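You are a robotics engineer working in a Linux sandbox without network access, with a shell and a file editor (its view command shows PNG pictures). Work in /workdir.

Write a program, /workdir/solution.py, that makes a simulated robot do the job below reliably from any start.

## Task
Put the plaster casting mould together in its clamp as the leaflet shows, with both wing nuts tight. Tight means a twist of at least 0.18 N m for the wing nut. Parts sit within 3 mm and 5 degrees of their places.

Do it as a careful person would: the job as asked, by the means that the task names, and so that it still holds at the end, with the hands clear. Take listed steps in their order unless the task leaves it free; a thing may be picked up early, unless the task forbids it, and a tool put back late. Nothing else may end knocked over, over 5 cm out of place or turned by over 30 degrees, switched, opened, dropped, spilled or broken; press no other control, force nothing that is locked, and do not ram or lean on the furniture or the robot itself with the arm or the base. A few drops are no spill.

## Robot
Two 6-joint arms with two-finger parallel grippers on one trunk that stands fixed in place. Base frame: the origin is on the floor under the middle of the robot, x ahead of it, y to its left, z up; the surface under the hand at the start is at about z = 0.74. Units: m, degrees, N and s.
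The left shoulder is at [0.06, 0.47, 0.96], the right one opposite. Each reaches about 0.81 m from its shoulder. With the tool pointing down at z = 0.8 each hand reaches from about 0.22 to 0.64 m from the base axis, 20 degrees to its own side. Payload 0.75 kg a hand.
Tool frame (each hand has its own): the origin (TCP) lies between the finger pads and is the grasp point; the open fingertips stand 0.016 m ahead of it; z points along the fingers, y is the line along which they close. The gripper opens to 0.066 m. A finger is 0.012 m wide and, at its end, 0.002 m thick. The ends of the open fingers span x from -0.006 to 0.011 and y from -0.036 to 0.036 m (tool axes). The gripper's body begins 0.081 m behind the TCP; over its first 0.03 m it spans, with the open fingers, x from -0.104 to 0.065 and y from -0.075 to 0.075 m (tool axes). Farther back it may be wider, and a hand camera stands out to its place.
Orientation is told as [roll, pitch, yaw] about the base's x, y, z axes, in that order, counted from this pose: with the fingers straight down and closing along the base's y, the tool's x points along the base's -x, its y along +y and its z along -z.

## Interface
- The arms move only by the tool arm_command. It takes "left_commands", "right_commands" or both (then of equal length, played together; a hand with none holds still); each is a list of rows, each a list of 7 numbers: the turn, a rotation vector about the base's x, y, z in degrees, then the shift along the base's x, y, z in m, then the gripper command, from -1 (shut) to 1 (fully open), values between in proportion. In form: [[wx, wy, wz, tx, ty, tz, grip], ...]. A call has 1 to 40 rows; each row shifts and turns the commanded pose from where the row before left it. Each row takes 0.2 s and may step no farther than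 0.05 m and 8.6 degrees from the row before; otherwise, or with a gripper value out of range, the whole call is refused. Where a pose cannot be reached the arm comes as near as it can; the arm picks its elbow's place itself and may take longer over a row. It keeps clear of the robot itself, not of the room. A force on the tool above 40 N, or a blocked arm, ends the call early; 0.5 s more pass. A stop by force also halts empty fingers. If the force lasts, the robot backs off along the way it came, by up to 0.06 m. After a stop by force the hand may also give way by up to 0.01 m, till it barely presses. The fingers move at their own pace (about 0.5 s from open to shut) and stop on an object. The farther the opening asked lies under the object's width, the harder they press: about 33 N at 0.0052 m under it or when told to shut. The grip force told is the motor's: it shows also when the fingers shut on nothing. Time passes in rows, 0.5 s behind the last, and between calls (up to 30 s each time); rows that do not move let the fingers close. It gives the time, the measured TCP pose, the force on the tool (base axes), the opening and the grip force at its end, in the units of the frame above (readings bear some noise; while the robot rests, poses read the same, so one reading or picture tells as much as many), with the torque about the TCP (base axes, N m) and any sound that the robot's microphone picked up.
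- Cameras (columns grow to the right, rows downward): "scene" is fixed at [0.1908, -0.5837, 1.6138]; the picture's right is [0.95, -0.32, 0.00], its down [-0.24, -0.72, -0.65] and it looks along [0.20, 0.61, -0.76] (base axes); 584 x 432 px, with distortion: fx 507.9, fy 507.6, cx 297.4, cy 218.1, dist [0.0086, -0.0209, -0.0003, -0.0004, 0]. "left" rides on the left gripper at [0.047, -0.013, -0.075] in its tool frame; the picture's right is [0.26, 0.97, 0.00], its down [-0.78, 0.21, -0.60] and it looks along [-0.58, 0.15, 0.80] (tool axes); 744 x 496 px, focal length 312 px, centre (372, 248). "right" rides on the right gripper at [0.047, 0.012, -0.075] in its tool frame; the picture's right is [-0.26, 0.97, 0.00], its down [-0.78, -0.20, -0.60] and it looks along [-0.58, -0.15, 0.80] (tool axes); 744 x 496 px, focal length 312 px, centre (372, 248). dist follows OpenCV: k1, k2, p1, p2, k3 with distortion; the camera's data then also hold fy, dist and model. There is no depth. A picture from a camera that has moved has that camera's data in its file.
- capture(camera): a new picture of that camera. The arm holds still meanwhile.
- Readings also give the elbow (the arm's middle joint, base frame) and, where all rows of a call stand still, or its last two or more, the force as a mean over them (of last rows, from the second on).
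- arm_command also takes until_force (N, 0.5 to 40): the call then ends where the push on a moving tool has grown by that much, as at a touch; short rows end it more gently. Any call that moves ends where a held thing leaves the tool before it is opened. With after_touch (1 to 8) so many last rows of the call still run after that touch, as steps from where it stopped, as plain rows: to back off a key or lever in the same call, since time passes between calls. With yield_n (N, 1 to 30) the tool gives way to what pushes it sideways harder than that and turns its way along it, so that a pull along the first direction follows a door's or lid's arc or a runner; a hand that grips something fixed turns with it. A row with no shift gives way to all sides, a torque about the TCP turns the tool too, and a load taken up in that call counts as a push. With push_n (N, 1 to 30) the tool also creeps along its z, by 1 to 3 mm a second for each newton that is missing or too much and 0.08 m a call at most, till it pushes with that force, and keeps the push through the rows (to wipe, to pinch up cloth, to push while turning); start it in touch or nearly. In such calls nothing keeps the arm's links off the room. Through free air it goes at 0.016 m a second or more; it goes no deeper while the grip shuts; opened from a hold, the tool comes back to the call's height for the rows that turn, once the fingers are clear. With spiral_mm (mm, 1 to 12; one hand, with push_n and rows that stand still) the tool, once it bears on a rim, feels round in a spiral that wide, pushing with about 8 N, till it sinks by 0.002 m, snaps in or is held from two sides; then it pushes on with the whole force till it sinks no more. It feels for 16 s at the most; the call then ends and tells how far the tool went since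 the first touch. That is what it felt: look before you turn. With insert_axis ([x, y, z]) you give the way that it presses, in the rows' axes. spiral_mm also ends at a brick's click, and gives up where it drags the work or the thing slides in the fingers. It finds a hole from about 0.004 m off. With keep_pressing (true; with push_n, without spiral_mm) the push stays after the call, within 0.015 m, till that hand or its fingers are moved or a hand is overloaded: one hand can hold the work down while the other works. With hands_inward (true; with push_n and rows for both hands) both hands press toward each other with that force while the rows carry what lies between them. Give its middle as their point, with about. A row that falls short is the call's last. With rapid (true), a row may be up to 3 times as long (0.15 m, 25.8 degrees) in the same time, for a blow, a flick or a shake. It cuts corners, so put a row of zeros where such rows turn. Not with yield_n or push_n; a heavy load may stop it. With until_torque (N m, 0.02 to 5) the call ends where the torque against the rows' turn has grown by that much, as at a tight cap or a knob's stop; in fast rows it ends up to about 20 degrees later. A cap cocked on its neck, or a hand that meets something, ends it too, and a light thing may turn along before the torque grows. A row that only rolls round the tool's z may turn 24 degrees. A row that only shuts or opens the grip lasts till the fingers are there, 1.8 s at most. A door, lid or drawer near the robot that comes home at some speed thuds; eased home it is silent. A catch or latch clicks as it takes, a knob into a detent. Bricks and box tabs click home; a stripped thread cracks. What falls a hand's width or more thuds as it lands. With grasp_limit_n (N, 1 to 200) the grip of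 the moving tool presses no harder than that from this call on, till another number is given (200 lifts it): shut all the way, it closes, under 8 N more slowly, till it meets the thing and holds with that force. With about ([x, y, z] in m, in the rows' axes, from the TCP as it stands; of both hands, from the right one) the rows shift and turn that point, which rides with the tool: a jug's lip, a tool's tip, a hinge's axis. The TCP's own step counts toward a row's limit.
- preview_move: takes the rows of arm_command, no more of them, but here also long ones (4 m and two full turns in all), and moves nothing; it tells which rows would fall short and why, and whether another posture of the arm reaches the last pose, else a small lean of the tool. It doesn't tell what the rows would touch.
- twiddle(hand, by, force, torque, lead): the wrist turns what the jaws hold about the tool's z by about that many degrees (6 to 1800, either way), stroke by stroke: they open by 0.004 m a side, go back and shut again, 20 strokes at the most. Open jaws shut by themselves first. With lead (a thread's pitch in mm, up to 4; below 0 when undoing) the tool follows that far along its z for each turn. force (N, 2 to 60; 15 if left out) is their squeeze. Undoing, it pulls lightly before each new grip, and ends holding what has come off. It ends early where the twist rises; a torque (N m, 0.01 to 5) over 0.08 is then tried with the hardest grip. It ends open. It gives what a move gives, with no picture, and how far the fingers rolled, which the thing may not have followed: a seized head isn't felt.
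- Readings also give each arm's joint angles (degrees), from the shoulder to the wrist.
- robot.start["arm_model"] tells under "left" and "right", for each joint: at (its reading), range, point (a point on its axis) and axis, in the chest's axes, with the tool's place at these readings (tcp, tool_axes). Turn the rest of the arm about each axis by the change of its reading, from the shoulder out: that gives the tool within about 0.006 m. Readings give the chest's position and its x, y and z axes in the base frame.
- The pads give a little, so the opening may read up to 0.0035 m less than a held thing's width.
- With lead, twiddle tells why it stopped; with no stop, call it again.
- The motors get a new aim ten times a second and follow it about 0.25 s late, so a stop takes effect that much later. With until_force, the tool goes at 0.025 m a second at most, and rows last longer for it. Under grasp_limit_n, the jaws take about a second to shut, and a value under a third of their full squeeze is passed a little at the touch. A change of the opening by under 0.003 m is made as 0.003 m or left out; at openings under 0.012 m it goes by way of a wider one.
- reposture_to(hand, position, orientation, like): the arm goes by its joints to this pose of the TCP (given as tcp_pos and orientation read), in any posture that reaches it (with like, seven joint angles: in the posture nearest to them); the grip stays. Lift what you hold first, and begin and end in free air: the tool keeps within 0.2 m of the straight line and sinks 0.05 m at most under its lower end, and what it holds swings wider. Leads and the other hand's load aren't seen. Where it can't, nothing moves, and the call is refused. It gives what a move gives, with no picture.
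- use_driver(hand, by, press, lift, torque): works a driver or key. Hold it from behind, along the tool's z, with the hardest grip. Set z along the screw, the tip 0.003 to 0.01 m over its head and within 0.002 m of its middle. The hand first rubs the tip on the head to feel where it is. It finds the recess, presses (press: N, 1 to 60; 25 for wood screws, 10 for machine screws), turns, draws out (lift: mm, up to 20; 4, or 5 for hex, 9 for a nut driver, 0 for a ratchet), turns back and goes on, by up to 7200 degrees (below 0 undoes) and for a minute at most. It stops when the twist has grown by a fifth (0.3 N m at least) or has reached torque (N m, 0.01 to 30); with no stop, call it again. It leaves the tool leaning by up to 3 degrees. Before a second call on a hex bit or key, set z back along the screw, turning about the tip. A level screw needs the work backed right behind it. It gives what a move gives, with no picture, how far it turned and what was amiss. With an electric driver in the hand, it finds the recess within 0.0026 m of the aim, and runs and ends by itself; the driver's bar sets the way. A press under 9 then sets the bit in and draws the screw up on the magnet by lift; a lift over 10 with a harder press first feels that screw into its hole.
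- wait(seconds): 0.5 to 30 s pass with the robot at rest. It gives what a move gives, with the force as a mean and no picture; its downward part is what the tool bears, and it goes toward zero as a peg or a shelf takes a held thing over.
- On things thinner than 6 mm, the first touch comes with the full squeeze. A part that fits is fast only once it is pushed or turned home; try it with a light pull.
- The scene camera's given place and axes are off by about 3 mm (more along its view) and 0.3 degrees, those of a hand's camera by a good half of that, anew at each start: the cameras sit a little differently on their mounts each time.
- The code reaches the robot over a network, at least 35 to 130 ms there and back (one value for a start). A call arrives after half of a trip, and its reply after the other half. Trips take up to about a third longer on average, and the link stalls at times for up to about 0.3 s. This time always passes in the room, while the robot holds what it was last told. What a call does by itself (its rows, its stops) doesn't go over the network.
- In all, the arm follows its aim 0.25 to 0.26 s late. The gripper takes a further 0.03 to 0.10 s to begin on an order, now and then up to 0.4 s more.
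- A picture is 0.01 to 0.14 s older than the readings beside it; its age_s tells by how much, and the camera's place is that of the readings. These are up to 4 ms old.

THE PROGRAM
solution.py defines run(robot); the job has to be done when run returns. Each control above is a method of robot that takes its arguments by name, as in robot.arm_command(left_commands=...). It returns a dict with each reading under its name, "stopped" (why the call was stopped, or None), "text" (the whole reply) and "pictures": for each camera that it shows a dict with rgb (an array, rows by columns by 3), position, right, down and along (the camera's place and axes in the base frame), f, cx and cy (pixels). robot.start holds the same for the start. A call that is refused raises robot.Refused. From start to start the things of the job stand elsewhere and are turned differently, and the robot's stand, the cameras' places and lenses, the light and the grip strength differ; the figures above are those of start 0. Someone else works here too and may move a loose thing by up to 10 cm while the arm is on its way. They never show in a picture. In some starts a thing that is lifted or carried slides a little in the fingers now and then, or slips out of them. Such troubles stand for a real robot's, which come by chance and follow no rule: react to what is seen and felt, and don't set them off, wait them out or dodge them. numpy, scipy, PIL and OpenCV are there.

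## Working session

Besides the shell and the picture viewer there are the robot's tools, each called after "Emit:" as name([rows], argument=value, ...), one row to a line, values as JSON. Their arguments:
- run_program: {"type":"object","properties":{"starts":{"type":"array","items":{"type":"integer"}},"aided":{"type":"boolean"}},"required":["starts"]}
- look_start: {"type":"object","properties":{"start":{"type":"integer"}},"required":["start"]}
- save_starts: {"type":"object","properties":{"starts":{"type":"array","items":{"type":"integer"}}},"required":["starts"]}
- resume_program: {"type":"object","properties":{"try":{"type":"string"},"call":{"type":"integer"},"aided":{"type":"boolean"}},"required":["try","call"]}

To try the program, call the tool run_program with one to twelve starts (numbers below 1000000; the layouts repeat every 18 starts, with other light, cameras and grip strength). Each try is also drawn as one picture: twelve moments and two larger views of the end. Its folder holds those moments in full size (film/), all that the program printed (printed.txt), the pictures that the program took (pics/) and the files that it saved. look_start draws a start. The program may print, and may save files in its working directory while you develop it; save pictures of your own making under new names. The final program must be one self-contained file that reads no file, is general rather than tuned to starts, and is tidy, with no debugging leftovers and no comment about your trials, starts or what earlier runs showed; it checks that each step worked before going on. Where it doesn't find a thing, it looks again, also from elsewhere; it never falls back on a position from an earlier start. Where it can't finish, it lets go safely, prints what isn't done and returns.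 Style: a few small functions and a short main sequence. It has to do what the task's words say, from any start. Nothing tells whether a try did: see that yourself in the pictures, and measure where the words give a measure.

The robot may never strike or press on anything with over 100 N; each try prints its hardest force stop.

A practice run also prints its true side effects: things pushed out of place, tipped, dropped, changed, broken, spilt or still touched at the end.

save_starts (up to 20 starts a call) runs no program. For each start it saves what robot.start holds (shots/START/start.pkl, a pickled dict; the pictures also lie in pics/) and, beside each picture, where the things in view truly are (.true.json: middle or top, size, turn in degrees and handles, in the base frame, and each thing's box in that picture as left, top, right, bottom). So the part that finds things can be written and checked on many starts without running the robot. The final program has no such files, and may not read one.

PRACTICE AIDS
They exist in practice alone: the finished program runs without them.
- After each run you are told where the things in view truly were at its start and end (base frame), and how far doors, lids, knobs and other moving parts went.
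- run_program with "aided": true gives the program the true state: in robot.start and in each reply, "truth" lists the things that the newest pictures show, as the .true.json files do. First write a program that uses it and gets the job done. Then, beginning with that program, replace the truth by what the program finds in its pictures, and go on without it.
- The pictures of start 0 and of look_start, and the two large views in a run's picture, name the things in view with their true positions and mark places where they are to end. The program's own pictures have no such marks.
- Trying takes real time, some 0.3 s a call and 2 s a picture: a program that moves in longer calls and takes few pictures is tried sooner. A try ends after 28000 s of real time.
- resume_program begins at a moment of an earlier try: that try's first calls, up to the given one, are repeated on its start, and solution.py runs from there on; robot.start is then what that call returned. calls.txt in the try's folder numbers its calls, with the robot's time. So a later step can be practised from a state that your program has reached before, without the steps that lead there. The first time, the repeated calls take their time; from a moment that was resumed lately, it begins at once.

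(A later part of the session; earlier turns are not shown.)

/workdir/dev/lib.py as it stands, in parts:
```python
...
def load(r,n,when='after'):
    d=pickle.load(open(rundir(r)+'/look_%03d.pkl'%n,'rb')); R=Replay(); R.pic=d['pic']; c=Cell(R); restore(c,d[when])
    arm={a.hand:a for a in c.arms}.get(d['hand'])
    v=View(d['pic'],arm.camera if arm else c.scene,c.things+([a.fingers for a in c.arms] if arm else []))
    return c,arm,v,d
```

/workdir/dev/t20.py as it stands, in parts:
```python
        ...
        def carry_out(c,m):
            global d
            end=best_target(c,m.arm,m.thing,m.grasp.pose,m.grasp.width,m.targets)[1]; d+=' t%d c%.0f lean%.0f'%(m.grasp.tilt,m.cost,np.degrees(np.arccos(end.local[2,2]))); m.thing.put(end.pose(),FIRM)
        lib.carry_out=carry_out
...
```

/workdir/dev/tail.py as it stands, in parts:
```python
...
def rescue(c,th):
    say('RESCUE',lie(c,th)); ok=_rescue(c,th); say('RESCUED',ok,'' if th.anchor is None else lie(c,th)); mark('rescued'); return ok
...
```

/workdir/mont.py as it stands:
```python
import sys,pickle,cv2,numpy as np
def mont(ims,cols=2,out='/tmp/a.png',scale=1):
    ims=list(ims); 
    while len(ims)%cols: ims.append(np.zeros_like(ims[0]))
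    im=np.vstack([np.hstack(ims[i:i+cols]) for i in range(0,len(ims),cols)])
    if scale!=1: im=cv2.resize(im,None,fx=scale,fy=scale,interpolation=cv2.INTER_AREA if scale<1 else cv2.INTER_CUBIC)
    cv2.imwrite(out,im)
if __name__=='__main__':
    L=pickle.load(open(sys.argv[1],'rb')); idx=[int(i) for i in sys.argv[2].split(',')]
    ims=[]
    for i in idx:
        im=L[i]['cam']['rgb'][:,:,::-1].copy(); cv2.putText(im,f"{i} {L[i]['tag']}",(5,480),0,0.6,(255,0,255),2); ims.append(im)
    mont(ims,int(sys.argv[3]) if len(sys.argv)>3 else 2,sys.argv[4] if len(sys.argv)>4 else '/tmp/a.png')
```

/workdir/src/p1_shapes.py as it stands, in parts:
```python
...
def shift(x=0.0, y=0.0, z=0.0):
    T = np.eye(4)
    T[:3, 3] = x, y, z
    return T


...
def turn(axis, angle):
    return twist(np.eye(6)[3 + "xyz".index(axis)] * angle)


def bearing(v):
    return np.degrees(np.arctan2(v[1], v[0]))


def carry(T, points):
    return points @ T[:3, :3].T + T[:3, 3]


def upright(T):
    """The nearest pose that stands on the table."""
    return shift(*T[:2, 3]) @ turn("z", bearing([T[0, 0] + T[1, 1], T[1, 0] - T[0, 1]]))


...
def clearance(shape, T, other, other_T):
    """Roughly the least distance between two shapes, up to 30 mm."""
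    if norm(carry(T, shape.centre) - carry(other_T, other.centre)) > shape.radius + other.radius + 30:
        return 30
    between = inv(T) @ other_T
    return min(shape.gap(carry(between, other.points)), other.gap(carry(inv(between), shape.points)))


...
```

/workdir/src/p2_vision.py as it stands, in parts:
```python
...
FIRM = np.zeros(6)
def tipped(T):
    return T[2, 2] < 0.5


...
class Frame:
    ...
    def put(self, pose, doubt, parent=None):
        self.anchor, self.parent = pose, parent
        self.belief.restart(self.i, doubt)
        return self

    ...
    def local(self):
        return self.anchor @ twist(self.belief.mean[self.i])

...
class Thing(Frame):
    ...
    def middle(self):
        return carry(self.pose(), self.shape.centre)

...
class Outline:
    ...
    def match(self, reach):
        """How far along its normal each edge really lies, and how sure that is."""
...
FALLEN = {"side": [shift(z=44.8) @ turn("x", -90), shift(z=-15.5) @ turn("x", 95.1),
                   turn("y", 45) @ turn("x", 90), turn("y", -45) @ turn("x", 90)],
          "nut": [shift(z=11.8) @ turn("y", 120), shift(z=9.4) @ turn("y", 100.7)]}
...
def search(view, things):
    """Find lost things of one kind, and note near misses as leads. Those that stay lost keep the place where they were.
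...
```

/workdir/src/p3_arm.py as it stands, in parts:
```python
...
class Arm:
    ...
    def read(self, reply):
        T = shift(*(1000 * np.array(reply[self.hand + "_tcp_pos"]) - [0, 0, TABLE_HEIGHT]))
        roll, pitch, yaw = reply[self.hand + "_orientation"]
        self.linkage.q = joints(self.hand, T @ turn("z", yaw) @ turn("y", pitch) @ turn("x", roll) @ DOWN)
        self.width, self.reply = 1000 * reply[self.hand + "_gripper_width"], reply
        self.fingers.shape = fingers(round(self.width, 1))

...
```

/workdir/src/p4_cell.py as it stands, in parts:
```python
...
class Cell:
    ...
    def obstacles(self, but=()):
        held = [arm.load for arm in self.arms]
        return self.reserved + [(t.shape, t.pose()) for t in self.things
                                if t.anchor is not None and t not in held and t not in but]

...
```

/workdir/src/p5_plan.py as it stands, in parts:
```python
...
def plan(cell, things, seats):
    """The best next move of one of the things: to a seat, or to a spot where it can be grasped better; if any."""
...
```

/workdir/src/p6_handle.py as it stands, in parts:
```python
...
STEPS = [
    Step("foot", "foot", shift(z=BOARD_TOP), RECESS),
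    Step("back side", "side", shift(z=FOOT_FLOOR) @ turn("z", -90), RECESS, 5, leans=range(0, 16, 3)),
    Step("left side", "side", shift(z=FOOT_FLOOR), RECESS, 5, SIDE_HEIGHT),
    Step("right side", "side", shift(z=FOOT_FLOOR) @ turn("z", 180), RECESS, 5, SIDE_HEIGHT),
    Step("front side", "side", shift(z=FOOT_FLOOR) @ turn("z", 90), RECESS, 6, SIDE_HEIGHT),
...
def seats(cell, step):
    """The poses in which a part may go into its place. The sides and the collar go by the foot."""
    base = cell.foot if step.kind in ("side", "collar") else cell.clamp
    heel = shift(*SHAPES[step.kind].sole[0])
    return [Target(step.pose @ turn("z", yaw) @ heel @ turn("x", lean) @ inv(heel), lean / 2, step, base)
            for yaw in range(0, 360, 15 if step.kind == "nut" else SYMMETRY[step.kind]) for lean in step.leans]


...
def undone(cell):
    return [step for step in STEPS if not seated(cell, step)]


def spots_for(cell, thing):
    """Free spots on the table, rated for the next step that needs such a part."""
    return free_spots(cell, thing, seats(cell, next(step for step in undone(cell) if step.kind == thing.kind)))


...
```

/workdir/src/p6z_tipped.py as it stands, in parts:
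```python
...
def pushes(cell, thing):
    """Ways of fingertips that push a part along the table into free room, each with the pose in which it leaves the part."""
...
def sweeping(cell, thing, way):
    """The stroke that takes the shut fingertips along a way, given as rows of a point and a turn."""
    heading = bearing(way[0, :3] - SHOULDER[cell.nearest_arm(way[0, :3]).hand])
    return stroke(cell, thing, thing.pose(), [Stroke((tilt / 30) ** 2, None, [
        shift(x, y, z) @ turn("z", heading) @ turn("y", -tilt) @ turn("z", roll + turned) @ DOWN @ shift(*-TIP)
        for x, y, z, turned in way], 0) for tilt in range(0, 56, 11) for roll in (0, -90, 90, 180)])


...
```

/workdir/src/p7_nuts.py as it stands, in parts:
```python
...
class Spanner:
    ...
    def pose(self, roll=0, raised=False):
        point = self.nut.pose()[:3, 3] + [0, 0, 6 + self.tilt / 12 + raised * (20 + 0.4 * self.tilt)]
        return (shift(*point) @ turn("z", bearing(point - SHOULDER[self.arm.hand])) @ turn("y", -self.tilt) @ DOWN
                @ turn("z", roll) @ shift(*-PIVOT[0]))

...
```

```bash
cd /workdir/dev; cat > t32.py <<'E'
from lib import *
c,arm,v,d=load('71.154',87)
t=[t for t in c.parts if t.kind=='side' and not t.seat][0]
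c.margin=3
T=t.pose(); print(T, t.middle(), c.clamp.pose()[:3,3])
print([ (o.kind,round(clearance(t.shape,T,o.shape,o.pose()),1)) for o in c.things if o is not t and o.anchor is not None])
spots = np.array([spot.local[:2, 3] for spot in spots_for(c, t)]).reshape(-1, 2)
print(norm(spots-t.middle()[:2],axis=1).min())
for way,end in pushes(c,t):
    s=sweeping(c,t,way)
    print(len(way),way[1,:3],way[-1,:3],carry(end,t.shape.centre),round(norm(spots-carry(end,t.shape.centre)[:2],axis=1).min()),s.cost)
E
python t32.py | head -120; cat drop.py
```

```text
[[ -0.    0.2   1.  544.4]
 [  1.   -0.    0.    3. ]
 [  0.    1.   -0.2   2.2]
 [  0.    0.    0.    1. ]] [585.3   2.3  23.8] [489.5  98.7  -0. ]
[('clamp', np.float64(-2.2)), ('leaflet', np.float64(30.0)), ('foot', np.float64(6.0)), ('collar', 30), ('bar', 30), ('side', np.float64(8.8)), ('side', 30), ('side', np.float64(13.4)), ('nut', 30), ('nut', 30)]
72.73738134906597
3 [627.1 -12.6  15.1] [615.5 -16.5  15.1] [575.3   2.1  23.8] 75 inf
3 [627.1 -12.6  15.1] [614.6 -23.1  15.1] [576.   -1.3  23.8] 71 inf
3 [626.9   2.8  15.1] [617.2   9.6  15.1] [575.9   5.6  23.8] 78 inf
3 [626.9   2.8  15.1] [617.4  -4.2  15.1] [576.   -1.3  23.8] 71 inf
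3 [626.7  18.3  15.1] [615.   21.9  15.1] [575.3   2.1  23.8] 75 inf
3 [626.7  18.3  15.1] [617.3  14.8  15.1] [576.   -1.3  23.8] 71 inf
3 [626.4  33.7  15.1] [607.6  46.5  15.1] [575.9   5.6  23.8] 78 inf
3 [626.4  33.7  15.1] [610.   40.6  15.1] [575.3   2.1  23.8] 75 inf
3 [626.4  33.7  15.1] [614.2  33.7  15.1] [576.   -1.3  23.8] 71 inf
3 [610.9  50.8  15.1] [610.   40.   15.1] [582.   -7.2  23.8] 64 inf
5 [610.9  50.8  15.1] [606.5  18.7  15.1] [574.1 -25.5  23.8] 49 inf
7 [610.9  50.8  15.1] [601.   -2.2  15.1] [564.4 -43.   23.8] 32 inf
9 [610.9  50.8  15.1] [593.4 -22.4  15.1] [553.  -59.4  23.8] 15 inf
11 [610.9  50.8  15.1] [583.9 -41.8  15.1] [540.  -74.7  23.8] 5 inf
13 [610.9  50.8  15.1] [572.6 -60.2  15.1] [525.7 -88.6  23.8] 12 inf
3 [610.9  50.8  15.1] [618.3  36.2  15.1] [585.4  -7.7  23.8] 63 inf
5 [610.9  50.8  15.1] [625.9   4.5  15.1] [581.1 -27.2  23.8] 45 inf
7 [610.9  50.8  15.1] [623.3 -28.   15.1] [570.9 -44.3  23.8] 31 inf
9 [610.9  50.8  15.1] [610.8 -58.2  15.1] [556.  -57.5  23.8] 16 inf
11 [610.9  50.8  15.1] [589.7 -83.   15.1] [537.7 -65.5  23.8] 5 inf
13 [610.9  50.8  15.1] [ 561.9 -100.1   15.1] [517.8 -67.4  23.8] 10 inf
3 [610.9  50.8  15.1] [625.5  33.7  15.1] [588.9  -7.1  23.8] 63 inf
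5 [610.9  50.8  15.1] [640.3  -8.2  15.1] [588.8 -26.9  23.8] 43 inf
7 [610.9  50.8  15.1] [633.6 -52.1  15.1] [579.3 -44.4  23.8] 29 inf
9 [610.9  50.8  15.1] [607.  -87.7  15.1] [562.8 -55.4  23.8] 20 inf
11 [610.9  50.8  15.1] [ 566.8 -106.7   15.1] [543.  -57.2  23.8] 13 inf
13 [610.9  50.8  15.1] [ 522.4 -104.4   15.1] [524.7 -49.6  23.8] 24 inf
3 [597.8  50.6  15.1] [593.3  41.4  15.1] [582.   -7.2  23.8] 64 inf
5 [597.8  50.6  15.1] [585.   22.8  15.1] [576.1 -26.3  23.8] 47 inf
7 [597.8  50.6  15.1] [577.7   3.8  15.1] [571.2 -45.7  23.8] 30 inf
9 [597.8  50.6  15.1] [571.3 -15.5  15.1] [567.2 -65.3  23.8] 15 inf
11 [597.8  50.6  15.1] [565.8 -35.2  15.1] [564.2 -85.   23.8] 5 inf
13 [597.8  50.6  15.1] [561.3 -55.   15.1] [ 562.1 -104.9   23.8] 6 inf
3 [597.8  50.6  15.1] [601.7  39.5  15.1] [585.4  -7.7  23.8] 63 inf
5 [597.8  50.6  15.1] [606.8  16.5  15.1] [583.4 -27.6  23.8] 44 inf
7 [597.8  50.6  15.1] [608.2  -7.   15.1] [578.2 -46.9  23.8] 27 inf
9 [597.8  50.6  15.1] [606.  -30.5  15.1] [570.1 -65.2  23.8] 13 inf
11 [597.8  50.6  15.1] [600.1 -53.3  15.1] [559.3 -82.   23.8] 9 inf
13 [597.8  50.6  15.1] [590.7 -74.9  15.1] [546.  -96.9  23.8] 19 inf
3 [597.8  50.6  15.1] [609.4  38.4  15.1] [588.9  -7.1  23.8] 63 inf
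5 [597.8  50.6  15.1] [625.6   9.   15.1] [590.9 -26.9  23.8] 43 inf
7 [597.8  50.6  15.1] [631.  -24.1  15.1] [586.3 -46.3  23.8] 25 inf
9 [597.8  50.6  15.1] [624.9 -57.1  15.1] [575.3 -62.9  23.8] 12 inf
11 [597.8  50.6  15.1] [608.  -86.1  15.1] [559.4 -74.9  23.8] 4 inf
13 [597.8  50.6  15.1] [ 582.4 -107.8   15.1] [540.4 -80.9  23.8] 11 inf
3 [584.7  50.4  15.1] [576.7  40.7  15.1] [582.   -7.2  23.8] 64 inf
5 [584.7  50.4  15.1] [563.7  19.1  15.1] [578.3 -26.8  23.8] 46 inf
7 [584.7  50.4  15.1] [555.2  -4.6  15.1] [578.4 -46.8  23.8] 27 inf
9 [584.7  50.4  15.1] [551.5 -29.5  15.1] [582.5 -66.3  23.8] 8 inf
11 [584.7  50.4  15.1] [552.7 -54.7  15.1] [590.2 -84.7  23.8] 15 inf
13 [584.7  50.4  15.1] [558.7 -79.1  15.1] [ 601.5 -101.3   23.8] 20 inf
3 [584.7  50.4  15.1] [584.8  40.4  15.1] [585.4  -7.7  23.8] 63 inf
5 [584.7  50.4  15.1] [585.1  20.4  15.1] [585.7 -27.7  23.8] 43 inf
7 [584.7  50.4  15.1] [585.3   0.4  15.1] [586.  -47.7  23.8] 24 inf
9 [584.7  50.4  15.1] [585.6 -19.6  15.1] [586.3 -67.7  23.8] 9 inf
11 [584.7  50.4  15.1] [585.9 -39.6  15.1] [586.5 -87.7  23.8] 15 inf
13 [584.7  50.4  15.1] [586.1 -59.6  15.1] [ 586.8 -107.7   23.8] 15 inf
3 [584.7  50.4  15.1] [592.9  40.9  15.1] [588.9  -7.1  23.8] 63 inf
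5 [584.7  50.4  15.1] [606.5  19.7  15.1] [593.1 -26.6  23.8] 43 inf
7 [584.7  50.4  15.1] [615.6  -3.8  15.1] [593.5 -46.6  23.8] 23 inf
9 [584.7  50.4  15.1] [620.  -28.6  15.1] [590.  -66.2  23.8] 6 inf
11 [584.7  50.4  15.1] [619.5 -53.7  15.1] [582.7 -84.8  23.8] 11 inf
13 [584.7  50.4  15.1] [614.1 -78.3  15.1] [ 572.  -101.7   23.8] 7 inf
3 [571.5  50.2  15.1] [560.2  37.7  15.1] [582.   -7.2  23.8] 64 inf
5 [571.5  50.2  15.1] [544.8   7.9  15.1] [580.5 -27.   23.8] 45 inf
7 [571.5  50.2  15.1] [540.4 -25.3  15.1] [585.7 -46.3  23.8] 25 inf
9 [571.5  50.2  15.1] [547.4 -58.2  15.1] [597.1 -62.6  23.8] 7 inf
11 [571.5  50.2  15.1] [565.  -86.7  15.1] [613.3 -74.2  23.8] 3 inf
13 [571.5  50.2  15.1] [ 591.2 -107.7   15.1] [632.5 -79.6  23.8] 13 inf
3 [571.5  50.2  15.1] [567.9  39.   15.1] [585.4  -7.7  23.8] 63 inf
5 [571.5  50.2  15.1] [563.5  15.9  15.1] [588.1 -27.5  23.8] 43 inf
7 [571.5  50.2  15.1] [562.7  -7.6  15.1] [593.7 -46.7  23.8] 23 inf
9 [571.5  50.2  15.1] [565.5 -31.   15.1] [602.3 -64.8  23.8] 9 inf
11 [571.5  50.2  15.1] [572.  -53.6  15.1] [613.6 -81.2  23.8] 8 inf
13 [571.5  50.2  15.1] [582.  -75.   15.1] [627.3 -95.8  23.8] 12 inf
3 [571.5  50.2  15.1] [576.2  41.2  15.1] [588.9  -7.1  23.8] 63 inf
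5 [571.5  50.2  15.1] [585.   22.8  15.1] [595.3 -26.   23.8] 44 inf
7 [571.5  50.2  15.1] [592.9   4.   15.1] [600.7 -45.3  23.8] 25 inf
9 [571.5  50.2  15.1] [599.8 -15.1  15.1] [605.2 -64.7  23.8] 10 inf
11 [571.5  50.2  15.1] [605.8 -34.6  15.1] [608.8 -84.4  23.8] 11 inf
13 [571.5  50.2  15.1] [610.9 -54.4  15.1] [ 611.4 -104.3   23.8] 15 inf
3 [558.4  50.   15.1] [544.3  32.6  15.1] [582.   -7.2  23.8] 64 inf
5 [558.4  50.   15.1] [530.6  -9.7  15.1] [582.7 -27.   23.8] 45 inf
7 [558.4  50.   15.1] [538.5 -53.4  15.1] [592.6 -44.2  23.8] 26 inf
9 [558.4  50.   15.1] [566.  -88.3  15.1] [609.4 -54.7  23.8] 19 inf
11 [558.4  50.   15.1] [ 606.7 -106.1   15.1] [629.2 -56.1  23.8] 26 inf
13 [558.4  50.   15.1] [ 651.1 -102.6   15.1] [647.3 -47.9  23.8] 45 inf
3 [558.4  50.   15.1] [551.4  35.3  15.1] [585.4  -7.7  23.8] 63 inf
5 [558.4  50.   15.1] [544.7   3.4  15.1] [590.3 -27.1  23.8] 43 inf
7 [558.4  50.   15.1] [548.2 -29.1  15.1] [601.  -43.9  23.8] 27 inf
9 [558.4  50.   15.1] [561.5 -58.8  15.1] [616.3 -56.7  23.8] 18 inf
11 [558.4  50.   15.1] [583.3 -83.1  15.1] [634.8 -64.2  23.8] 25 inf
13 [558.4  50.   15.1] [611.5 -99.4  15.1] [654.6 -65.6  23.8] 39 inf
3 [558.4  50.   15.1] [559.6  39.3  15.1] [588.9  -7.1  23.8] 63 inf
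5 [558.4  50.   15.1] [563.6  18.1  15.1] [597.3 -25.2  23.8] 45 inf
7 [558.4  50.   15.1] [569.7  -2.6  15.1] [607.5 -42.4  23.8] 30 inf
9 [558.4  50.   15.1] [577.8 -22.6  15.1] [619.3 -58.5  23.8] 18 inf
11 [558.4  50.   15.1] [587.9 -41.7  15.1] [632.7 -73.4  23.8] 16 inf
13 [558.4  50.   15.1] [599.7 -59.8  15.1] [647.4 -86.9  23.8] 26 inf
3 [543.3  32.6  15.1] [555.6  32.9  15.1] [594.7  -1.   23.8] 69 inf
5 [543.3  32.6  15.1] [580.   30.2  15.1] [612.6 -10.   23.8] 62 inf
7 [543.3  32.6  15.1] [603.6  23.3  15.1] [628.6 -22.   23.8] 55 inf
9 [543.3  32.6  15.1] [625.5  12.4  15.1] [642.2 -36.7  23.8] 49 inf
11 [543.3  32.6  15.1] [645.2  -2.2  15.1] [653.  -53.4  23.8] 45 inf
13 [543.3  32.6  15.1] [662.1 -20.1  15.1] [660.7 -71.9  23.8] 42 inf
3 [543.3  32.6  15.1] [559.6  39.9  15.1] [595.3   2.4  23.8] 72 inf
5 [543.3  32.6  15.1] [594.7  45.1  15.1] [614.5  -2.8  23.8] 70 inf
7 [543.3  32.6  15.1] [629.3  37.3  15.1] [630.6 -14.5  23.8] 63 inf
9 [543.3  32.6  15.1] [658.8  17.5  15.1] [641.4 -31.2  23.8] 53 inf
11 [543.3  32.6  15.1] [679.2 -11.5  15.1] [645.5 -50.7  23.8] 42 inf
13 [543.3  32.6  15.1] [687.9 -45.9  15.1] [642.2 -70.4  23.8] 26 inf
3 [543.3  32.6  15.1] [561.8  45.8  15.1] [594.7   5.8  23.8] 76 inf
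5 [543.3  32.6  15.1] [605.6  56.4  15.1] [614.5   5.3  23.8] 78 inf
7 [543.3  32.6  15.1] [648.9  44.   15.1] [631.5  -4.8  23.8] 72 inf
# dev harness: lets go of a carried part at a random moment
DROP=dict(rs=None,armed=None,left=dict(side=3),p=0.7,upto='collar')
_travel=Cell.travel
def travel_drop(self,arm,goal):
    if DROP['rs'] is None: DROP['rs']=np.random.default_rng(int(abs(self.clamp.pose()[0,3] if self.clamp.anchor is not None else self.arms[0].linkage.q[0])*1000))
    k=arm.load and arm.load.kind
    if k and DROP['left'].get(k,0)>0 and DROP['rs'].random()<DROP['p']: DROP['left'][k]-=1; DROP['armed']=DROP['rs'].uniform(*DROP.get('span',(0,.7))); DROP['goal']=goal; DROP['from']=arm.tool.pose()
    try: return _travel(self,arm,goal)
    finally: DROP['armed']=None
Cell.travel=travel_drop
_send=Arm.send
def send_drop(self,rows,**o):
    if DROP['armed'] is not None and self.load and rows:
        p=self.tool.pose()[:3,3]+1000*np.cumsum(np.array(rows)[:,3:6],0); g=DROP['goal'][:3,3]; whole=norm((DROP['from'][:3,3]-g)[:2])
        hit=np.flatnonzero(norm((p-g)[:,:2],axis=1)<=(1-DROP['armed'])*whole+4)
        if len(hit):
            k=hit[0]; DROP['armed']=None; say('DROP',self.load.kind,'tool at',p[k].round()); w=min(1,(self.width+14)/33-1)
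            rows=rows[:k]+[r[:6]+[w] for r in rows[k:k+2]]+[[0]*6+[w]]*1+[[0]*6+[-1]]*2
            self.command=self.linkage.q+20
    return _send(self,rows,**o)
Arm.send=send_drop
_undone=undone
def assemble_part(cell):
    global undone
    last=[s.name for s in STEPS].index(DROP['upto']) if DROP['upto'] else 99
    _co=carry_out
    def co(c,m):
        if any(m.targets[0].step is s for s in STEPS[last:]): raise Trouble('HARNESS DONE')
        _co(c,m)
    G_['carry_out']=co
    _assemble(cell); raise Trouble('HARNESS DONE')
_assemble=assemble; assemble=assemble_part
```

```bash
cd /workdir/dev; cat > t33.py <<'E'
import glob,re
for d in sorted(glob.glob('/workdir/runs/0[3-9]*')):
    try: L=open(d+'/printed.txt').read().split('\n')
    except: continue
    if any('DROP' in l for l in L): continue
    pick=None
    for i,l in enumerate(L):
        if ' PICK ' in l: pick=l; 
        if 'slipped out' in l:
            t=re.match(r'\[(\d+) (\d+)s',pick or '[0 0s'); prev=[x for x in L[:i] if x.startswith('[')][-1]; u=re.match(r'\[(\d+) (\d+)s',prev)
            nxt=[re.sub(r'^\[.*?\] ','',x)[:52] for x in L[i:] if ' RESCUE ' in x or ' PLAN ' in x][:1]
            end=[x[:30] for x in L if x.startswith(('Stopped','The mould'))]
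            print(d[-12:],l.split()[4],'dt',int(u[2])-int(t[2]),'calls',int(u[1])-int(t[1]),' '.join((pick or '').split()[4:9]),nxt,end)
E
python t33.py
```

```text
/033_start43 bar dt 34 calls 19 left t40 s-12 l0 w50 ['PLAN bar at [373.3 102.7   6. ] left t35 s0 l0 w50 c'] ['Stopped: the nut is out of rea']
/033_start43 nut dt 4 calls 1 left t-15 s0 l0 w38 ['PLAN nut at [465.2  95.4  10.1] left t30 s0 l0 w38 c'] ['Stopped: the nut is out of rea']
/033_start52 side dt 58 calls 30 left t0 s0 l0 w16 ['PLAN side at [ 486.4 -182.9   35. ] right t5 s0 l0 w'] ['Stopped: the side is out of re']
/033_start52 side dt 5 calls 1 left t5 s0 l0 w16 ['PLAN side at [ 728.4 -144.1   35. ] right t-55 s0 l0'] ['Stopped: the side is out of re']
/036_start22 side dt 84 calls 39 right t10 s0 l0 w16 [] []
/036_start22 side dt 0 calls 0 right t5 s0 l0 w16 [] []
/037_start22 side dt 4 calls 1 right t5 s0 l0 w16 [] []
/042_start61 side dt 65 calls 42 left t30 s0 l-5 w16 ['PLAN side at [ 523.1 -156.5   35. ] right t-10 s0 l0'] ['Stopped: a side has tipped ove']
/044_start61 side dt 4 calls 1 right t5 s0 l0 w16 ['PLAN side at [ 539.9 -304.9   35. ] right t-10 s0 l0'] ['Stopped: the side is out of re']
/044_start62 bar dt 14 calls 2 right t30 s0 l0 w50 [] ['Stopped: the bar was not found']
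/044_start66 side dt 12 calls 2 right t-10 s0 l0 w16 ['PLAN side at [ 392.8 -265.4   35. ] right t10 s0 l0 '] ['Stopped: the left side could n']
/044_start66 side dt 35 calls 18 right t25 s0 l5 w16 ['PLAN side at [ 710.1 -342.6   35. ] right t-25 s0 l-'] ['Stopped: the left side could n']
/044_start66 side dt 5 calls 1 right t10 s0 l15 w16 ['PLAN side at [520.3 -85.9  35. ] right t-30 s-20 l0 '] ['Stopped: the left side could n']
/044_start70 foot dt 5 calls 1 left t5 s0 l0 w42 ['PLAN foot at [340.5 310.2  14.5] left t-10 s0 l0 w42'] ['The mould is together and both']
/054_start75 collar dt 3 calls 1 left t5 s0 l0 w24 ['PLAN collar at [547.9 319.2  11. ] left t40 s0 l0 w2'] ['Stopped: HARNESS DONE']
/056_start82 side dt 3 calls 1 right t-10 s0 l0 w16 ['PLAN side at [ 550.5 -283.8   35. ] right t5 s0 l0 w'] ['Stopped: the arm was stopped o']
/056_start84 bar dt 8 calls 1 left t-10 s0 l0 w50 ['PLAN bar at [325.7 144.    6. ] right t-30 s0 l0 w50'] ['The mould is together and both']
/056_start87 bar dt 4 calls 1 left t-30 s0 l0 w50 ['PLAN bar at [613.4 314.9   6. ] left t30 s0 l0 w50 c'] ['The mould is together and both']
/061_start93 foot dt 40 calls 25 left t5 s0 l0 w42 ['PLAN foot at [373.5 145.5  14.5] right t-30 s0 l0 w4'] ['The mould is together and both']
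/061_start93 nut dt 4 calls 1 left t-25 s0 l0 w38 ['PLAN nut at [ 710.  -346.5   10.1] right t-25 s0 l0 '] ['The mould is together and both']
/061_start93 nut dt 9 calls 1 left t25 s0 l0 w38 ['PLAN nut at [434.   63.7  10.2] left t-25 s0 l0 w38 '] ['The mould is together and both']
/061_start93 nut dt 11 calls 2 left t-25 s0 l0 w38 ['RESCUE nut at [327. -48.   8.] ridge r 500 dir 60'] ['The mould is together and both']
/061_start99 side dt 6 calls 2 right t-20 s0 l0 w16 ['PLAN side at [ 357.1 -139.1   35. ] right t-15 s0 l0'] ['Stopped: the left side could n']
/061_start99 side dt 39 calls 16 right t15 s0 l0 w16 ['PLAN side at [ 398.7 -330.5   35. ] right t30 s0 l0 '] ['Stopped: the left side could n']
062_start100 side dt 4 calls 1 left t-15 s0 l0 w16 ['PLAN side at [322.7 -30.9  35. ] left t5 s0 l-5 w16 '] ['The mould is together and both']
062_start104 bar dt 32 calls 15 left t-10 s0 l0 w50 ['PLAN bar at [458.8 154.6 122.3] left t5 s0 l0 w50 co'] ['The mould is together and both']
062_start105 bar dt 5 calls 1 left t-30 s0 l0 w50 ['PLAN bar at [610.  299.9   6. ] left t30 s0 l0 w50 c'] ['The mould is together and both']
062_start107 collar dt 4 calls 1 left t15 s0 l0 w24 ['PLAN collar at [409.3 416.6  11. ] left t-15 s0 l0 w'] ['The mould is together and both']
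062_start108 side dt 4 calls 1 right t-15 s0 l0 w16 ['PLAN side at [611.6  74.5  35. ] left t15 s0 l20 w16'] ['The mould is together and both']
066_start112 nut dt 4 calls 1 left t-45 s12 l0 w4 ['PLAN foot at [352.  373.5  14.5] left t5 s0 l0 w42 c'] ['The mould is together and both']
066_start115 side dt 4 calls 1 left t30 s0 l-5 w16 ['PLAN side at [ 524. -157.   35.] right t0 s0 l0 w16 '] ['Stopped: the side is out of re']
066_start115 side dt 5 calls 1 left t-40 s0 l0 w16 ['RESCUE side at [286.  82.  15.] back r 449 dir 13'] ['Stopped: the side is out of re']
066_start116 side dt 71 calls 37 right t30 s0 l5 w16 ['PLAN side at [ 601.6 -482.2   35. ] right t-35 s0 l5'] ['The mould is together and both']
066_start116 bar dt 5 calls 1 right t30 s0 l0 w50 ['PLAN bar at [ 310.3 -105.5    6. ] right t30 s0 l0 w'] ['The mould is together and both']
066_start118 side dt 72 calls 40 left t5 s0 l0 w16 ['PLAN side at [322.9 -30.5  35. ] left t-15 s0 l0 w16'] ['The mould is together and both']
069_start123 foot dt 25 calls 8 left t-20 s0 l0 w42 ['PLAN side at [540.7 346.7  35. ] left t30 s0 l-5 w16'] ['The mould is together and both']
069_start123 side dt 54 calls 22 left t-20 s0 l0 w42 ['PLAN side at [536.6 338.4  35. ] left t-35 s0 l5 w16'] ['The mould is together and both']
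069_start124 foot dt 4 calls 1 left t5 s0 l0 w42 ['PLAN foot at [339.8 310.5  14.5] left t-10 s0 l0 w42'] ['The mould is together and both']
069_start124 side dt 4 calls 1 left t-5 s0 l0 w16 ['PLAN side at [ 478.7 -178.3   35. ] right t10 s0 l0 '] ['The mould is together and both']
069_start124 collar dt 3 calls 1 left t5 s0 l0 w24 ['PLAN collar at [381.3 530.9  11. ] left t20 s0 l0 w2'] ['The mould is together and both']
069_start127 bar dt 5 calls 1 left t40 s0 l0 w50 ['PLAN bar at [567.3 412.8   6. ] left t40 s0 l0 w50 c'] ['The mould is together and both']
069_start133 side dt 3 calls 1 left t-20 s0 l0 w16 ['RESCUE side at [423. -17.  11.] ridge r 580 dir 158'] ['The mould is together and both']
070_start143 side dt 42 calls 25 right t0 s0 l0 w16 ['PLAN side at [379.5 -45.3  35. ] left t-15 s0 l0 w16'] ['The mould is together and both']
070_start143 side dt 4 calls 1 left t-15 s0 l0 w16 ['RESCUE side at [313.  22.  15.] back r 514 dir 36'] ['The mould is together and both']
070_start143 bar dt 3 calls 1 left t-30 s0 l0 w50 ['PLAN bar at [642.  330.5   6. ] left t30 s0 l0 w50 c'] ['The mould is together and both']
070_start163 side dt 3 calls 1 left t30 s0 l-5 w16 ['PLAN side at [ 327.3 -116.7   35. ] right t5 s0 l0 w'] ['The mould is together and both']
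070_start181 side dt 4 calls 1 right t-20 s0 l0 w16 ['PLAN side at [ 570.5 -352.6   35. ] right t0 s0 l0 w'] ['The mould is together and both']
071_start152 side dt 4 calls 1 right t15 s0 l0 w16 ['PLAN side at [ 679.7 -235.9   35. ] right t-20 s0 l-'] ['The mould is together and both']
071_start152 side dt 4 calls 1 right t-15 s0 l0 w16 ['RESCUE side at [ 375. -253.   15.] back r 382 dir 21'] ['The mould is together and both']
071_start154 side dt 5 calls 1 left t-45 s0 l0 w16 ['PLAN foot at [402.  311.2  14.5] left t0 s0 l0 w42 c'] ['Stopped: the front side could ']
071_start187 foot dt 12 calls 2 left t25 s0 l0 w42 ['PLAN foot at [602.7 106.8  37.1] left t-30 s0 l0 w42'] ['The mould is together and both']
071_start187 side dt 34 calls 20 right t5 s0 l0 w16 ['PLAN side at [372.8 -42.   35. ] left t-20 s0 l0 w16'] ['The mould is together and both']
071_start205 side dt 4 calls 1 right t5 s0 l0 w16 ['RESCUE side at [ 386. -149.   15.] back r 458 dir 27'] ['The mould is together and both']
071_start223 bar dt 35 calls 20 left t40 s-12 l0 w50 ['PLAN bar at [374.6  99.9   6. ] left t35 s0 l0 w50 c'] ['The mould is together and both']
```

```bash
cd /workdir; sed -n 1,400p src/p2_vision.py | grep -n "class Thing" -A62; grep -n "FALLEN" -B1 -A8 src/p1_shapes.py src/p2_vision.py | head -120; cat dev/tail.py | head -80; nproc
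```

```text
71:class Thing(Frame):
72-    def __init__(self, belief, kind):
73-        super().__init__(belief)
74-        self.kind, self.shape = kind, SHAPES.get(kind)
75-        self.lost, self.fell, self.score, self.seat, self.origin = True, False, None, None, None
76-        self.failures, self.regrasps, self.turned = Counter(), 0, 0
77-
78-    def middle(self):
79-        return carry(self.pose(), self.shape.centre)
80-
81-    def nudge(self, spread, angle, perched=False):
82-        """It may have slid and turned. A tipped nut may lie askew, and so may a part that is perched on another."""
83-        T = self.pose()
84-        rise, slope = (9, 10) if perched else (0.1 * angle, angle) if self.kind == "nut" and tipped(T) else (0, 0)
85-        self.drift(np.array([spread, spread, rise, slope, slope, angle]), inv(T) @ shift(*self.middle()))
86-        return self
87-
88-    def lay(self, T, *doubt):
89-        return self.put(T, FIRM).nudge(*doubt)
90-
91-    def lose(self):
92-        """It has fallen: it is somewhere below, and may have tipped over."""
93-        self.lay(shift(*(self.middle() - self.shape.centre)[:2]), 20, 20)
94-        self.lost, self.fell, self.score, self.seat = True, True, None, None
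95-
96-
97-# ---------------------------------------------------------------- pictures
98-
99-def ramp(x, middle, width):
100-    return np.clip((x - middle) / width + 0.5, 0, 1)
101-
102-
103-def classify(rgb):
104-    """For each pixel, how much it looks like each material; the table sets the white balance."""
105-    log = np.log(cv2.GaussianBlur(rgb, (0, 0), 0.6) + 8)
106-    red, blue, light = log[..., 0] - log[..., 1], log[..., 2] - log[..., 1], log[..., 1]
107-    table = (red + blue < -0.14) & (red < -0.04) & (light > 3.9)
108-    usual = [np.median(c[table]) for c in (red, blue, light)] if table.mean() > 0.01 else (-0.14, -0.12, 5.0)
109-    red, blue, light = red - usual[0], blue - usual[1], light - usual[2]
110-    lit, green = ramp(light, -0.95, 0.4), 1 - ramp(red, 0.07, 0.07)
111-    wood = ramp(red - blue, 0.26, 0.16) * ramp(red, 0.12, 0.08)
112-    teak = np.maximum(ramp(red + 0.35 * blue, 0.33, 0.1), ramp(-light, 0.75, 0.3) * ramp(red - blue, 0.55, 0.2))
113-    grey = (1 - wood) * (1 - green)
114-    steel = (1 - wood) * np.maximum((1 - green) * ramp(light, -0.3, 0.3), ramp(light, 0.3, 0.2))
115-    shade = 1 - ramp(light, -0.3, 0.3)
116-    return np.dstack([green * lit, grey * ramp(light, -0.5, 0.4), wood * (1 - teak) * lit,
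117-                      wood * teak * ramp(light, -1.6, 0.4), steel, shade, (1 - lit) * (1 - wood),
118-                      np.full_like(lit, 0.5)]).astype(np.float32)
119-
120-
121-def camera_pose(picture):
122-    u, _, v = np.linalg.svd(np.array([picture["right"], picture["down"], picture["along"]]).T)
123-    T = shift(*(1000 * np.array(picture["position"]) - [0, 0, TABLE_HEIGHT]))
124-    T[:3, :3] = u @ v
125-    return T
126-
127-
128-def sample(image, pixels):
129-    pixels = pixels.astype(np.float32)
130-    return cv2.remap(image, pixels[..., 0], pixels[..., 1], cv2.INTER_LINEAR, borderMode=cv2.BORDER_REPLICATE)
131-
132-
133-def cast(bodies, origin, rays):
src/p2_vision.py-374-INNER_SLACK = {"foot": 0.15, "collar": 0.45}  # Only their inner edges tell these two apart.
src/p2_vision.py:375:FALLEN = {"side": [shift(z=44.8) @ turn("x", -90), shift(z=-15.5) @ turn("x", 95.1),
src/p2_vision.py-376-                   turn("y", 45) @ turn("x", 90), turn("y", -45) @ turn("x", 90)],
src/p2_vision.py-377-          "nut": [shift(z=11.8) @ turn("y", 120), shift(z=9.4) @ turn("y", 100.7)]}
src/p2_vision.py-378-Lead = namedtuple("Lead", "score kind place")
src/p2_vision.py-379-
src/p2_vision.py-380-
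src/p2_vision.py-381-def unexplained(view, shape, height, perched):
src/p2_vision.py-382-    """Spots at a height where a shape's material shows and no known thing does, with their areas."""
src/p2_vision.py-383-    eye, stuff = view.camera.pose()[:3, 3], shape.blocks[0].stuff
--
src/p2_vision.py-476-        rests = [shift(z=z) @ rest for z in (ledges(view) if perched else [0]) * bool(before)
src/p2_vision.py:477:                 for rest in [np.eye(4)] + FALLEN.get(first.kind, []) * fell]
src/p2_vision.py-478-        spare = before[0][0] if before else first
src/p2_vision.py-479-        fits = [try_pose(view, spare, T, perched) for rest in rests for T in guesses(view, spare, rest, perched)]
src/p2_vision.py-480-        for score, T in sorted(fits, key=lambda f: -f[0]):
src/p2_vision.py-481-            if before and possible(view, first.shape, T, perched):
src/p2_vision.py-482-                place = carry(T, first.shape.centre)
src/p2_vision.py-483-                if score <= NEEDED[first.kind] or moved and norm(place - eye) > 400:
src/p2_vision.py-484-                    view.leads.append(Lead(score, first.kind, place))
src/p2_vision.py-485-                    continue

# ======== development only
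import pickle, time, os, sys, traceback
np.set_printoptions(linewidth=200, suppress=True, precision=1)
DBG = dict(n=0, calls=0, cell=None, t0=time.time(), truth=None)
def frames_of(c): return c.things + [f for a in c.arms for f in (a.linkage, a.tool, a.fingers, a.camera)] + [c.scene]
def snapshot(c):
    F = frames_of(c); ix = lambda f: None if f is None else F.index(f)
    enc = lambda v: ('frame', ix(v)) if isinstance(v, Frame) else ('step', v.name) if isinstance(v, Step) else v
    keep = lambda o, skip: {k: enc(v) for k, v in vars(o).items() if k not in skip and k != 'failures'}
    return dict(mean=c.belief.mean.copy(), cov=c.belief.cov.copy(), frames=[keep(f, ('belief', 'shape')) for f in F],
                arms=[keep(a, ('robot', 'reply', 'view')) for a in c.arms])
def restore(c, s):
    F = frames_of(c); dec = lambda v: F[v[1]] if isinstance(v, tuple) and len(v) == 2 and isinstance(v[0], str) and v[0] == 'frame' else next(x for x in STEPS if v[1].startswith(x.name)) if isinstance(v, tuple) and len(v) == 2 and isinstance(v[0], str) and v[0] == 'step' else v
    c.belief.mean, c.belief.cov = s['mean'].copy(), s['cov'].copy()
    for o, d in list(zip(F, s['frames'])) + list(zip(c.arms, s['arms'])): vars(o).update({k: dec(v) for k, v in d.items()})
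    for a in c.arms: a.fingers.shape = fingers(round(a.width, 1))
def say(*a): print('[%d %.0fs]' % (DBG['calls'], DBG.get('time', 0)), *a, flush=True)
def mark(name):
    pickle.dump(snapshot(DBG['cell']), open('mark_%d.pkl' % DBG['calls'], 'wb')); say('MARK', name)
class Spy:
    def __init__(s, r): s.r, s.start, s.Refused = r, r.start, getattr(r, 'Refused', Exception)
    def __getattr__(s, name):
        def call(**k):
            DBG['calls'] += 1; out = getattr(s.r, name)(**k)
            if 'time_s' in out: DBG['time'] = out['time_s']
            if out.get('truth'): DBG['truth'] = out['truth']
            if name == 'capture': DBG['pic'] = out['pictures'][k['camera']]
            else:
                if out.get('stopped'): say('STOPPED', out['stopped'])
                for l in out['text'].split('\n'):
                    if any(w in l.lower() for w in ('sound', 'short', 'heard')): say('TEXT', l[:200])
            return out
        return call
_look = Cell.look
def look_dbg(self, arm=None, seek=()):
    before = snapshot(self); t = time.process_time()
    pre = arm and arm.camera.pose()
    view = _look(self, arm, seek); DBG['n'] += 1
    pickle.dump(dict(pic=DBG['pic'], before=before, after=snapshot(self), hand=arm and arm.hand, seek=list(seek), truth=DBG['truth']), open('look_%03d.pkl' % DBG['n'], 'wb'))
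    say('look', DBG['n'], arm.hand if arm else 'scene', ' '.join('%s%s' % (t.kind[:2], '?' if t.lost else '') + ('%.0f' % (t.score * 100) if t.score is not None else '') for t in self.things if t.score is not None or t.lost),
        '' if not arm else 'jump %s' % untwist(inv(pre) @ arm.camera.pose()), '%.1fs' % (time.process_time() - t))
    return view
Cell.look = look_dbg
def start_cell(robot, resume=None, calls=0):
    robot = Spy(robot); DBG['calls'] = calls
    if resume: robot.start = pickle.load(open('/workdir/shots/0/start.pkl', 'rb'))
    c = DBG['cell'] = Cell(robot)
    if resume:
        restore(c, pickle.load(open(resume, 'rb')))
        for a in c.arms: a.reply = robot.r.start
    return c
def trace(owner, name, show):
    f = owner[name] if isinstance(owner, dict) else getattr(owner, name)
    def g(*a, **k):
        c0 = DBG['calls']; t = time.process_time(); out = f(*a, **k)
        try: msg = show(out, DBG['calls'] - c0, time.process_time() - t, *a, **k)
        except Exception as e: msg = 'trace error %r' % e
        if msg: say(msg)
        return out
    if isinstance(owner, dict): owner[name] = g
    else: setattr(owner, name, g)
def gdesc(g): return 't%d s%d l%d w%d' % (g.tilt, g.slant, g.lean, g.width)
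G_ = globals()
trace(G_, 'plan', lambda m, n, t, *a: 'NO PLAN' if not m else 'PLAN %s at %s %s %s cost %.1f %s margin %d %.1fs' % (m.thing.kind, m.thing.middle(), m.arm.hand, gdesc(m.grasp), m.cost, 'seat' if m.targets[0].step else 'SPOT', a[0].margin, t))
trace(G_, 'pick', lambda ok, n, t, c, m: 'PICK %s %s %s w %.1f' % (m.thing.kind, m.arm.hand, gdesc(m.grasp), m.arm.width) + (' in hand %s score %.2f' % (untwist(m.thing.local() @ m.grasp.pose), m.thing.score or -1)))
trace(Arm, 'settle', lambda o, n, t, a, goal, pts, tol: '  settle %d calls miss %s max %.1f q %s' % (n, (a.miss(goal, pts) / LEVEL).mean(0), norm(a.miss(goal, pts), axis=1).max(), a.linkage.q.round()))
def held(ok, n, t, c, a, watched=False, poses=()):
    th = a.load; T = DBG.get('target'); tr = [np.array(x['centre']) * 1000 - [0, 0, 740] - th.middle() for x in DBG['truth'] or [] if th.kind in x['name']]
    return '  held w %.1f sc %s %s' % (a.width, th.score, untwist(th.local() @ DOWN)) + (' off %s rot %s' % (offsets(th, T.pose()).mean(0), untwist(th.pose() @ inv(T.pose()))[3:]) if T else '') + (' err %s' % -min(tr, key=norm) if tr else '')
trace(G_, 'check_hold', held)
def truth_of(*names): return [(round(x['centre'][2] * 1000 - 740), x['yaw'], x['tilt']) for x in DBG['truth'] or [] if any(n in x['name'] for n in names)]
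trace(Spanner, 'approach', lambda o, n, t, s: 'SPANNER %s %s tilt %d gap %.2f count %d' % (s.nut.seat.name, s.arm.hand, s.tilt, s.nut.local()[2, 3] - 130, s.nut.turned))
trace(Spanner, 'run_down', lambda o, n, t, s, spare: mark('down'))
trace(Spanner, 'release', lambda o, n, t, s, met: 'REL met %.0f gap %.2f yaw %.0f turned %.0f count %.0f %s' % (met, s.nut.local()[2, 3] - 130, bearing(s.nut.local()[:, 0]) % 180, o, s.nut.turned, truth_of('nut', 'bar')))
trace(Spanner, 'roll_to', lambda o, n, t, s, *a, **k: s.arm.width < 40 and 'roll %.0f T %.2f w %.1f lag %s at %s' % (s.roll(), s.torque(), s.arm.width, (s.arm.command - s.arm.linkage.q).round(1), carry(s.arm.tool.pose(), PIVOT[0]) - s.nut.pose()[:3, 3]))
def truth_near(th):
    m=th.middle(); L=[x for x in DBG['truth'] or [] if th.kind in x['name']]
    if not L: return None
    x=min(L,key=lambda x:norm(np.array(x['centre'][:2])*1000-m[:2]))
2
```

```bash
cd /workdir/dev; cat > mc.py <<'E'
# offline: drop a side somewhere under its carrying way and see whether the planner has a chain of moves for it
from lib import *
import re,copy
seed=int(sys.argv[1]); N=int(sys.argv[2]); only=[int(x) for x in sys.argv[3:]]
cases=[]
for d in sorted(glob.glob('/workdir/runs/07[01]_*')+glob.glob('/workdir/runs/069_*')):
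    L=open(d+'/printed.txt').read().split('\n'); n=None
    for i,l in enumerate(L):
        t=l.split()
        if len(t)>3 and t[2]=='look': n=int(t[3])
        if ' PICK side' in l and ' PLACE side' in L[i+1]:
            v=[float(x) for x in re.search(r'\[([^\]]*)\] cost',L[i+1])[1].split()]
            cases.append((d.split('/')[-1].replace('_start','.').lstrip('0'),n,v[:2] if 'spot' in L[i+1] else None))
ENDS={}
_pushes=pushes
def pushes(cell,thing):
    for way,end in _pushes(cell,thing): ENDS[way.tobytes()]=end; yield way,end
_sweeping=sweeping; LAST={}
def sweeping(cell,thing,way):
    s=_sweeping(cell,thing,way)
    if s.arm: LAST['end']=ENDS.get(way.tobytes())
    return s
def settle_on(c,t,T):
    "rest a lying side on the table, leaning on the clamp if it overlaps a little"
    obs=c.obstacles(but=[t])
    if all(clearance(t.shape,T,*o)>0.5 for o in obs): return T
    mid=carry(T,t.shape.centre); best=None
    for ang in (6,9,12,15,18,22,26):
        for az in range(0,360,15):
            R=shift(*mid)@turn('z',az)@turn('x',ang)@turn('z',-az)@shift(*-mid)@T
            R=shift(z=-carry(R,t.shape.points)[:,2].min())@R
            if all(clearance(t.shape,R,*o)>-0.5 for o in obs): return R
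    return None
def flat_of(t,T):
    if not tipped(T): return upright(T)
    rest=FALLEN['side'][0 if T[2,1]<0 else 1]; R=turn('z',bearing(T[:3,2])-bearing(rest[:3,2]))@rest
    return shift(*(carry(T,t.shape.centre)-carry(R,t.shape.centre))[:2])@R
def shove(c,t,best):
    end=LAST['end']; LOG.append('shove%.0f'%norm((end-t.pose())[:2,3])); F=flat_of(t,end); R=settle_on(c,t,F)
    t.put(end if R is None else R,FIRM); raise KeyError
def roll_up(c,t,best):
    T=t.pose(); on_back=T[2,1]<0; edge=shift(y=44.8 if on_back else 15.6)
    t.put(upright(T@edge@turn('x',90 if on_back else -95)@inv(edge)),FIRM); LOG.append('roll%.0f'%best.cost); raise KeyError
for k in only or range(N):
    rs=np.random.default_rng(seed*10000+k); run,n,spot=cases[rs.integers(len(cases))]
    c,arm,v,d=load(run,n); a=[a for a in c.arms if a.load][0]; t=a.load; a.load=None; t.lost=False
    if any(x.anchor is not None and x.kind=='side' and tipped(x.pose()) for x in c.parts): continue
    A=t.middle()[:2]; B=np.array(spot) if spot else c.clamp.pose()[:2,3]
    for _ in range(30):
        p=A+(B-A)*rs.uniform(0,1)**1.5+rs.normal(0,35,2); typ=rs.choice(3,p=[.5,.35,.15])
        R=turn('z',rs.uniform(0,360))@(FALLEN['side']+[0])[:2][typ] if typ<2 else turn('z',rs.uniform(0,360))
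        T=shift(*(p-carry(R,t.shape.centre)[:2]))@R
        T2=settle_on(c,t,T) if typ<2 else T if all(clearance(t.shape,T,*o)>0.5 for o in c.obstacles(but=[t])) else None
        if T2 is not None and p[0]>250: break
    else: continue
    t.put(T2,FIRM); LOG=[]; t0=time.time(); step=next(s for s in undone(c) if s.kind=='side'); ok=False
    if not c.foot.seat: c.foot.put(STEPS[0].pose,FIRM,c.clamp); c.foot.seat=STEPS[0]
    for it in range(8):
        if not tipped(t.pose()) and plan(c,[t],seats(c,step)): ok=True; break
        try:
            if not rescue(c,t): break
        except KeyError: pass
    print(k,'OK  ' if ok else 'FAIL',run,n,step.name,['back','ridge','up'][typ],'lean%.0f'%np.degrees(np.arccos(min(1,(T2@inv(T))[2,2]))),p.round(),'rel',(p-c.clamp.pose()[:2,3]).round(),LOG,t.middle().round(),'%.0fs'%(time.time()-t0),flush=True)
E
(timeout 560 python mc.py 1 150 > /tmp/mc1.txt 2>&1 &) ; timeout 560 python mc.py 2 150 > /tmp/mc2.txt 2>&1; sleep 2; cat /tmp/mc1.txt /tmp/mc2.txt | grep -c OK; cat /tmp/mc1.txt /tmp/mc2.txt | grep -v OK
```

```text
0
Traceback (most recent call last):
  File "/workdir/dev/mc.py", line 61, in <module>
    if not rescue(c,t): break
           ~~~~~~^^^^^
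  File "tail.py", line 87, in rescue
    say('RESCUE',lie(c,th)); ok=_rescue(c,th); say('RESCUED',ok,'' if th.anchor is None else lie(c,th)); mark('rescued'); return ok
                                ~~~~~~~^^^^^^
  File "/workdir/src/p6z_tipped.py", line 129, in rescue
    shove(cell, thing, pushing) if pushing.arm else roll_up(cell, thing, rolling)
                                                    ~~~~~~~^^^^^^^^^^^^^^^^^^^^^^
  File "tail.py", line 56, in g
    c0 = DBG['calls']; t = time.process_time(); out = f(*a, **k)
                                                      ~^^^^^^^^^
  File "/workdir/src/p6z_tipped.py", line 44, in roll_up
    if close_in(cell, arm, side, tool):
       ~~~~~~~~^^^^^^^^^^^^^^^^^^^^^^^
  File "/workdir/src/p6_handle.py", line 73, in close_in
    cell.travel(arm, arm.within_reach(thing.origin @ tool @ shift(z=-BACK_OFF)))
    ~~~~~~~~~~~^^^^^^^^^^^^^^^^^^^^^^^^^^^^^^^^^^^^^^^^^^^^^^^^^^^^^^^^^^^^^^^^^
  File "/workdir/src/p4_cell.py", line 104, in travel
    arm.synchronise(anyway=not arm.load and self.room(arm, arm.tool.pose(), obstacles) > ROOMY + 5)
    ~~~~~~~~~~~~~~~^^^^^^^^^^^^^^^^^^^^^^^^^^^^^^^^^^^^^^^^^^^^^^^^^^^^^^^^^^^^^^^^^^^^^^^^^^^^^^^^
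  File "/workdir/src/p3_arm.py", line 201, in synchronise
    reply = self.robot.reposture_to(
            ^^^^^^^^^^^^^^^^^^^^^^^
AttributeError: 'Replay' object has no attribute 'reposture_to'
Traceback (most recent call last):
  File "/workdir/dev/mc.py", line 61, in <module>
    if not rescue(c,t): break
           ~~~~~~^^^^^
  File "tail.py", line 87, in rescue
    say('RESCUE',lie(c,th)); ok=_rescue(c,th); say('RESCUED',ok,'' if th.anchor is None else lie(c,th)); mark('rescued'); return ok
                                ~~~~~~~^^^^^^
  File "/workdir/src/p6z_tipped.py", line 129, in rescue
    shove(cell, thing, pushing) if pushing.arm else roll_up(cell, thing, rolling)
                                                    ~~~~~~~^^^^^^^^^^^^^^^^^^^^^^
  File "tail.py", line 56, in g
    c0 = DBG['calls']; t = time.process_time(); out = f(*a, **k)
                                                      ~^^^^^^^^^
  File "/workdir/src/p6z_tipped.py", line 44, in roll_up
    if close_in(cell, arm, side, tool):
       ~~~~~~~~^^^^^^^^^^^^^^^^^^^^^^^
  File "/workdir/src/p6_handle.py", line 73, in close_in
    cell.travel(arm, arm.within_reach(thing.origin @ tool @ shift(z=-BACK_OFF)))
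    ~~~~~~~~~~~^^^^^^^^^^^^^^^^^^^^^^^^^^^^^^^^^^^^^^^^^^^^^^^^^^^^^^^^^^^^^^^^^
  File "/workdir/src/p4_cell.py", line 109, in travel
    if arm.follow(path[:split], 0.65 if arm.load else 0.9) and arm.follow(path[split:], 0.25):
       ~~~~~~~~~~^^^^^^^^^^^^^^^^^^^^^^^^^^^^^^^^^^^^^^^^^
  File "/workdir/src/p3_arm.py", line 156, in follow
    return self.send(rows)
           ~~~~~~~~~^^^^^^
  File "tail.py", line 98, in send_dbg
    cmd = self.command.copy(); ok = _send0(self, rows, **o)
                                    ~~~~~~^^^^^^^^^^^^^^^^^
  File "/workdir/src/p3_arm.py", line 136, in send
    self.read(self.robot.arm_command(**{self.hand + "_commands": rows[k:k + 40]}, **options))
              ^^^^^^^^^^^^^^^^^^^^^^
AttributeError: 'Replay' object has no attribute 'arm_command'
```

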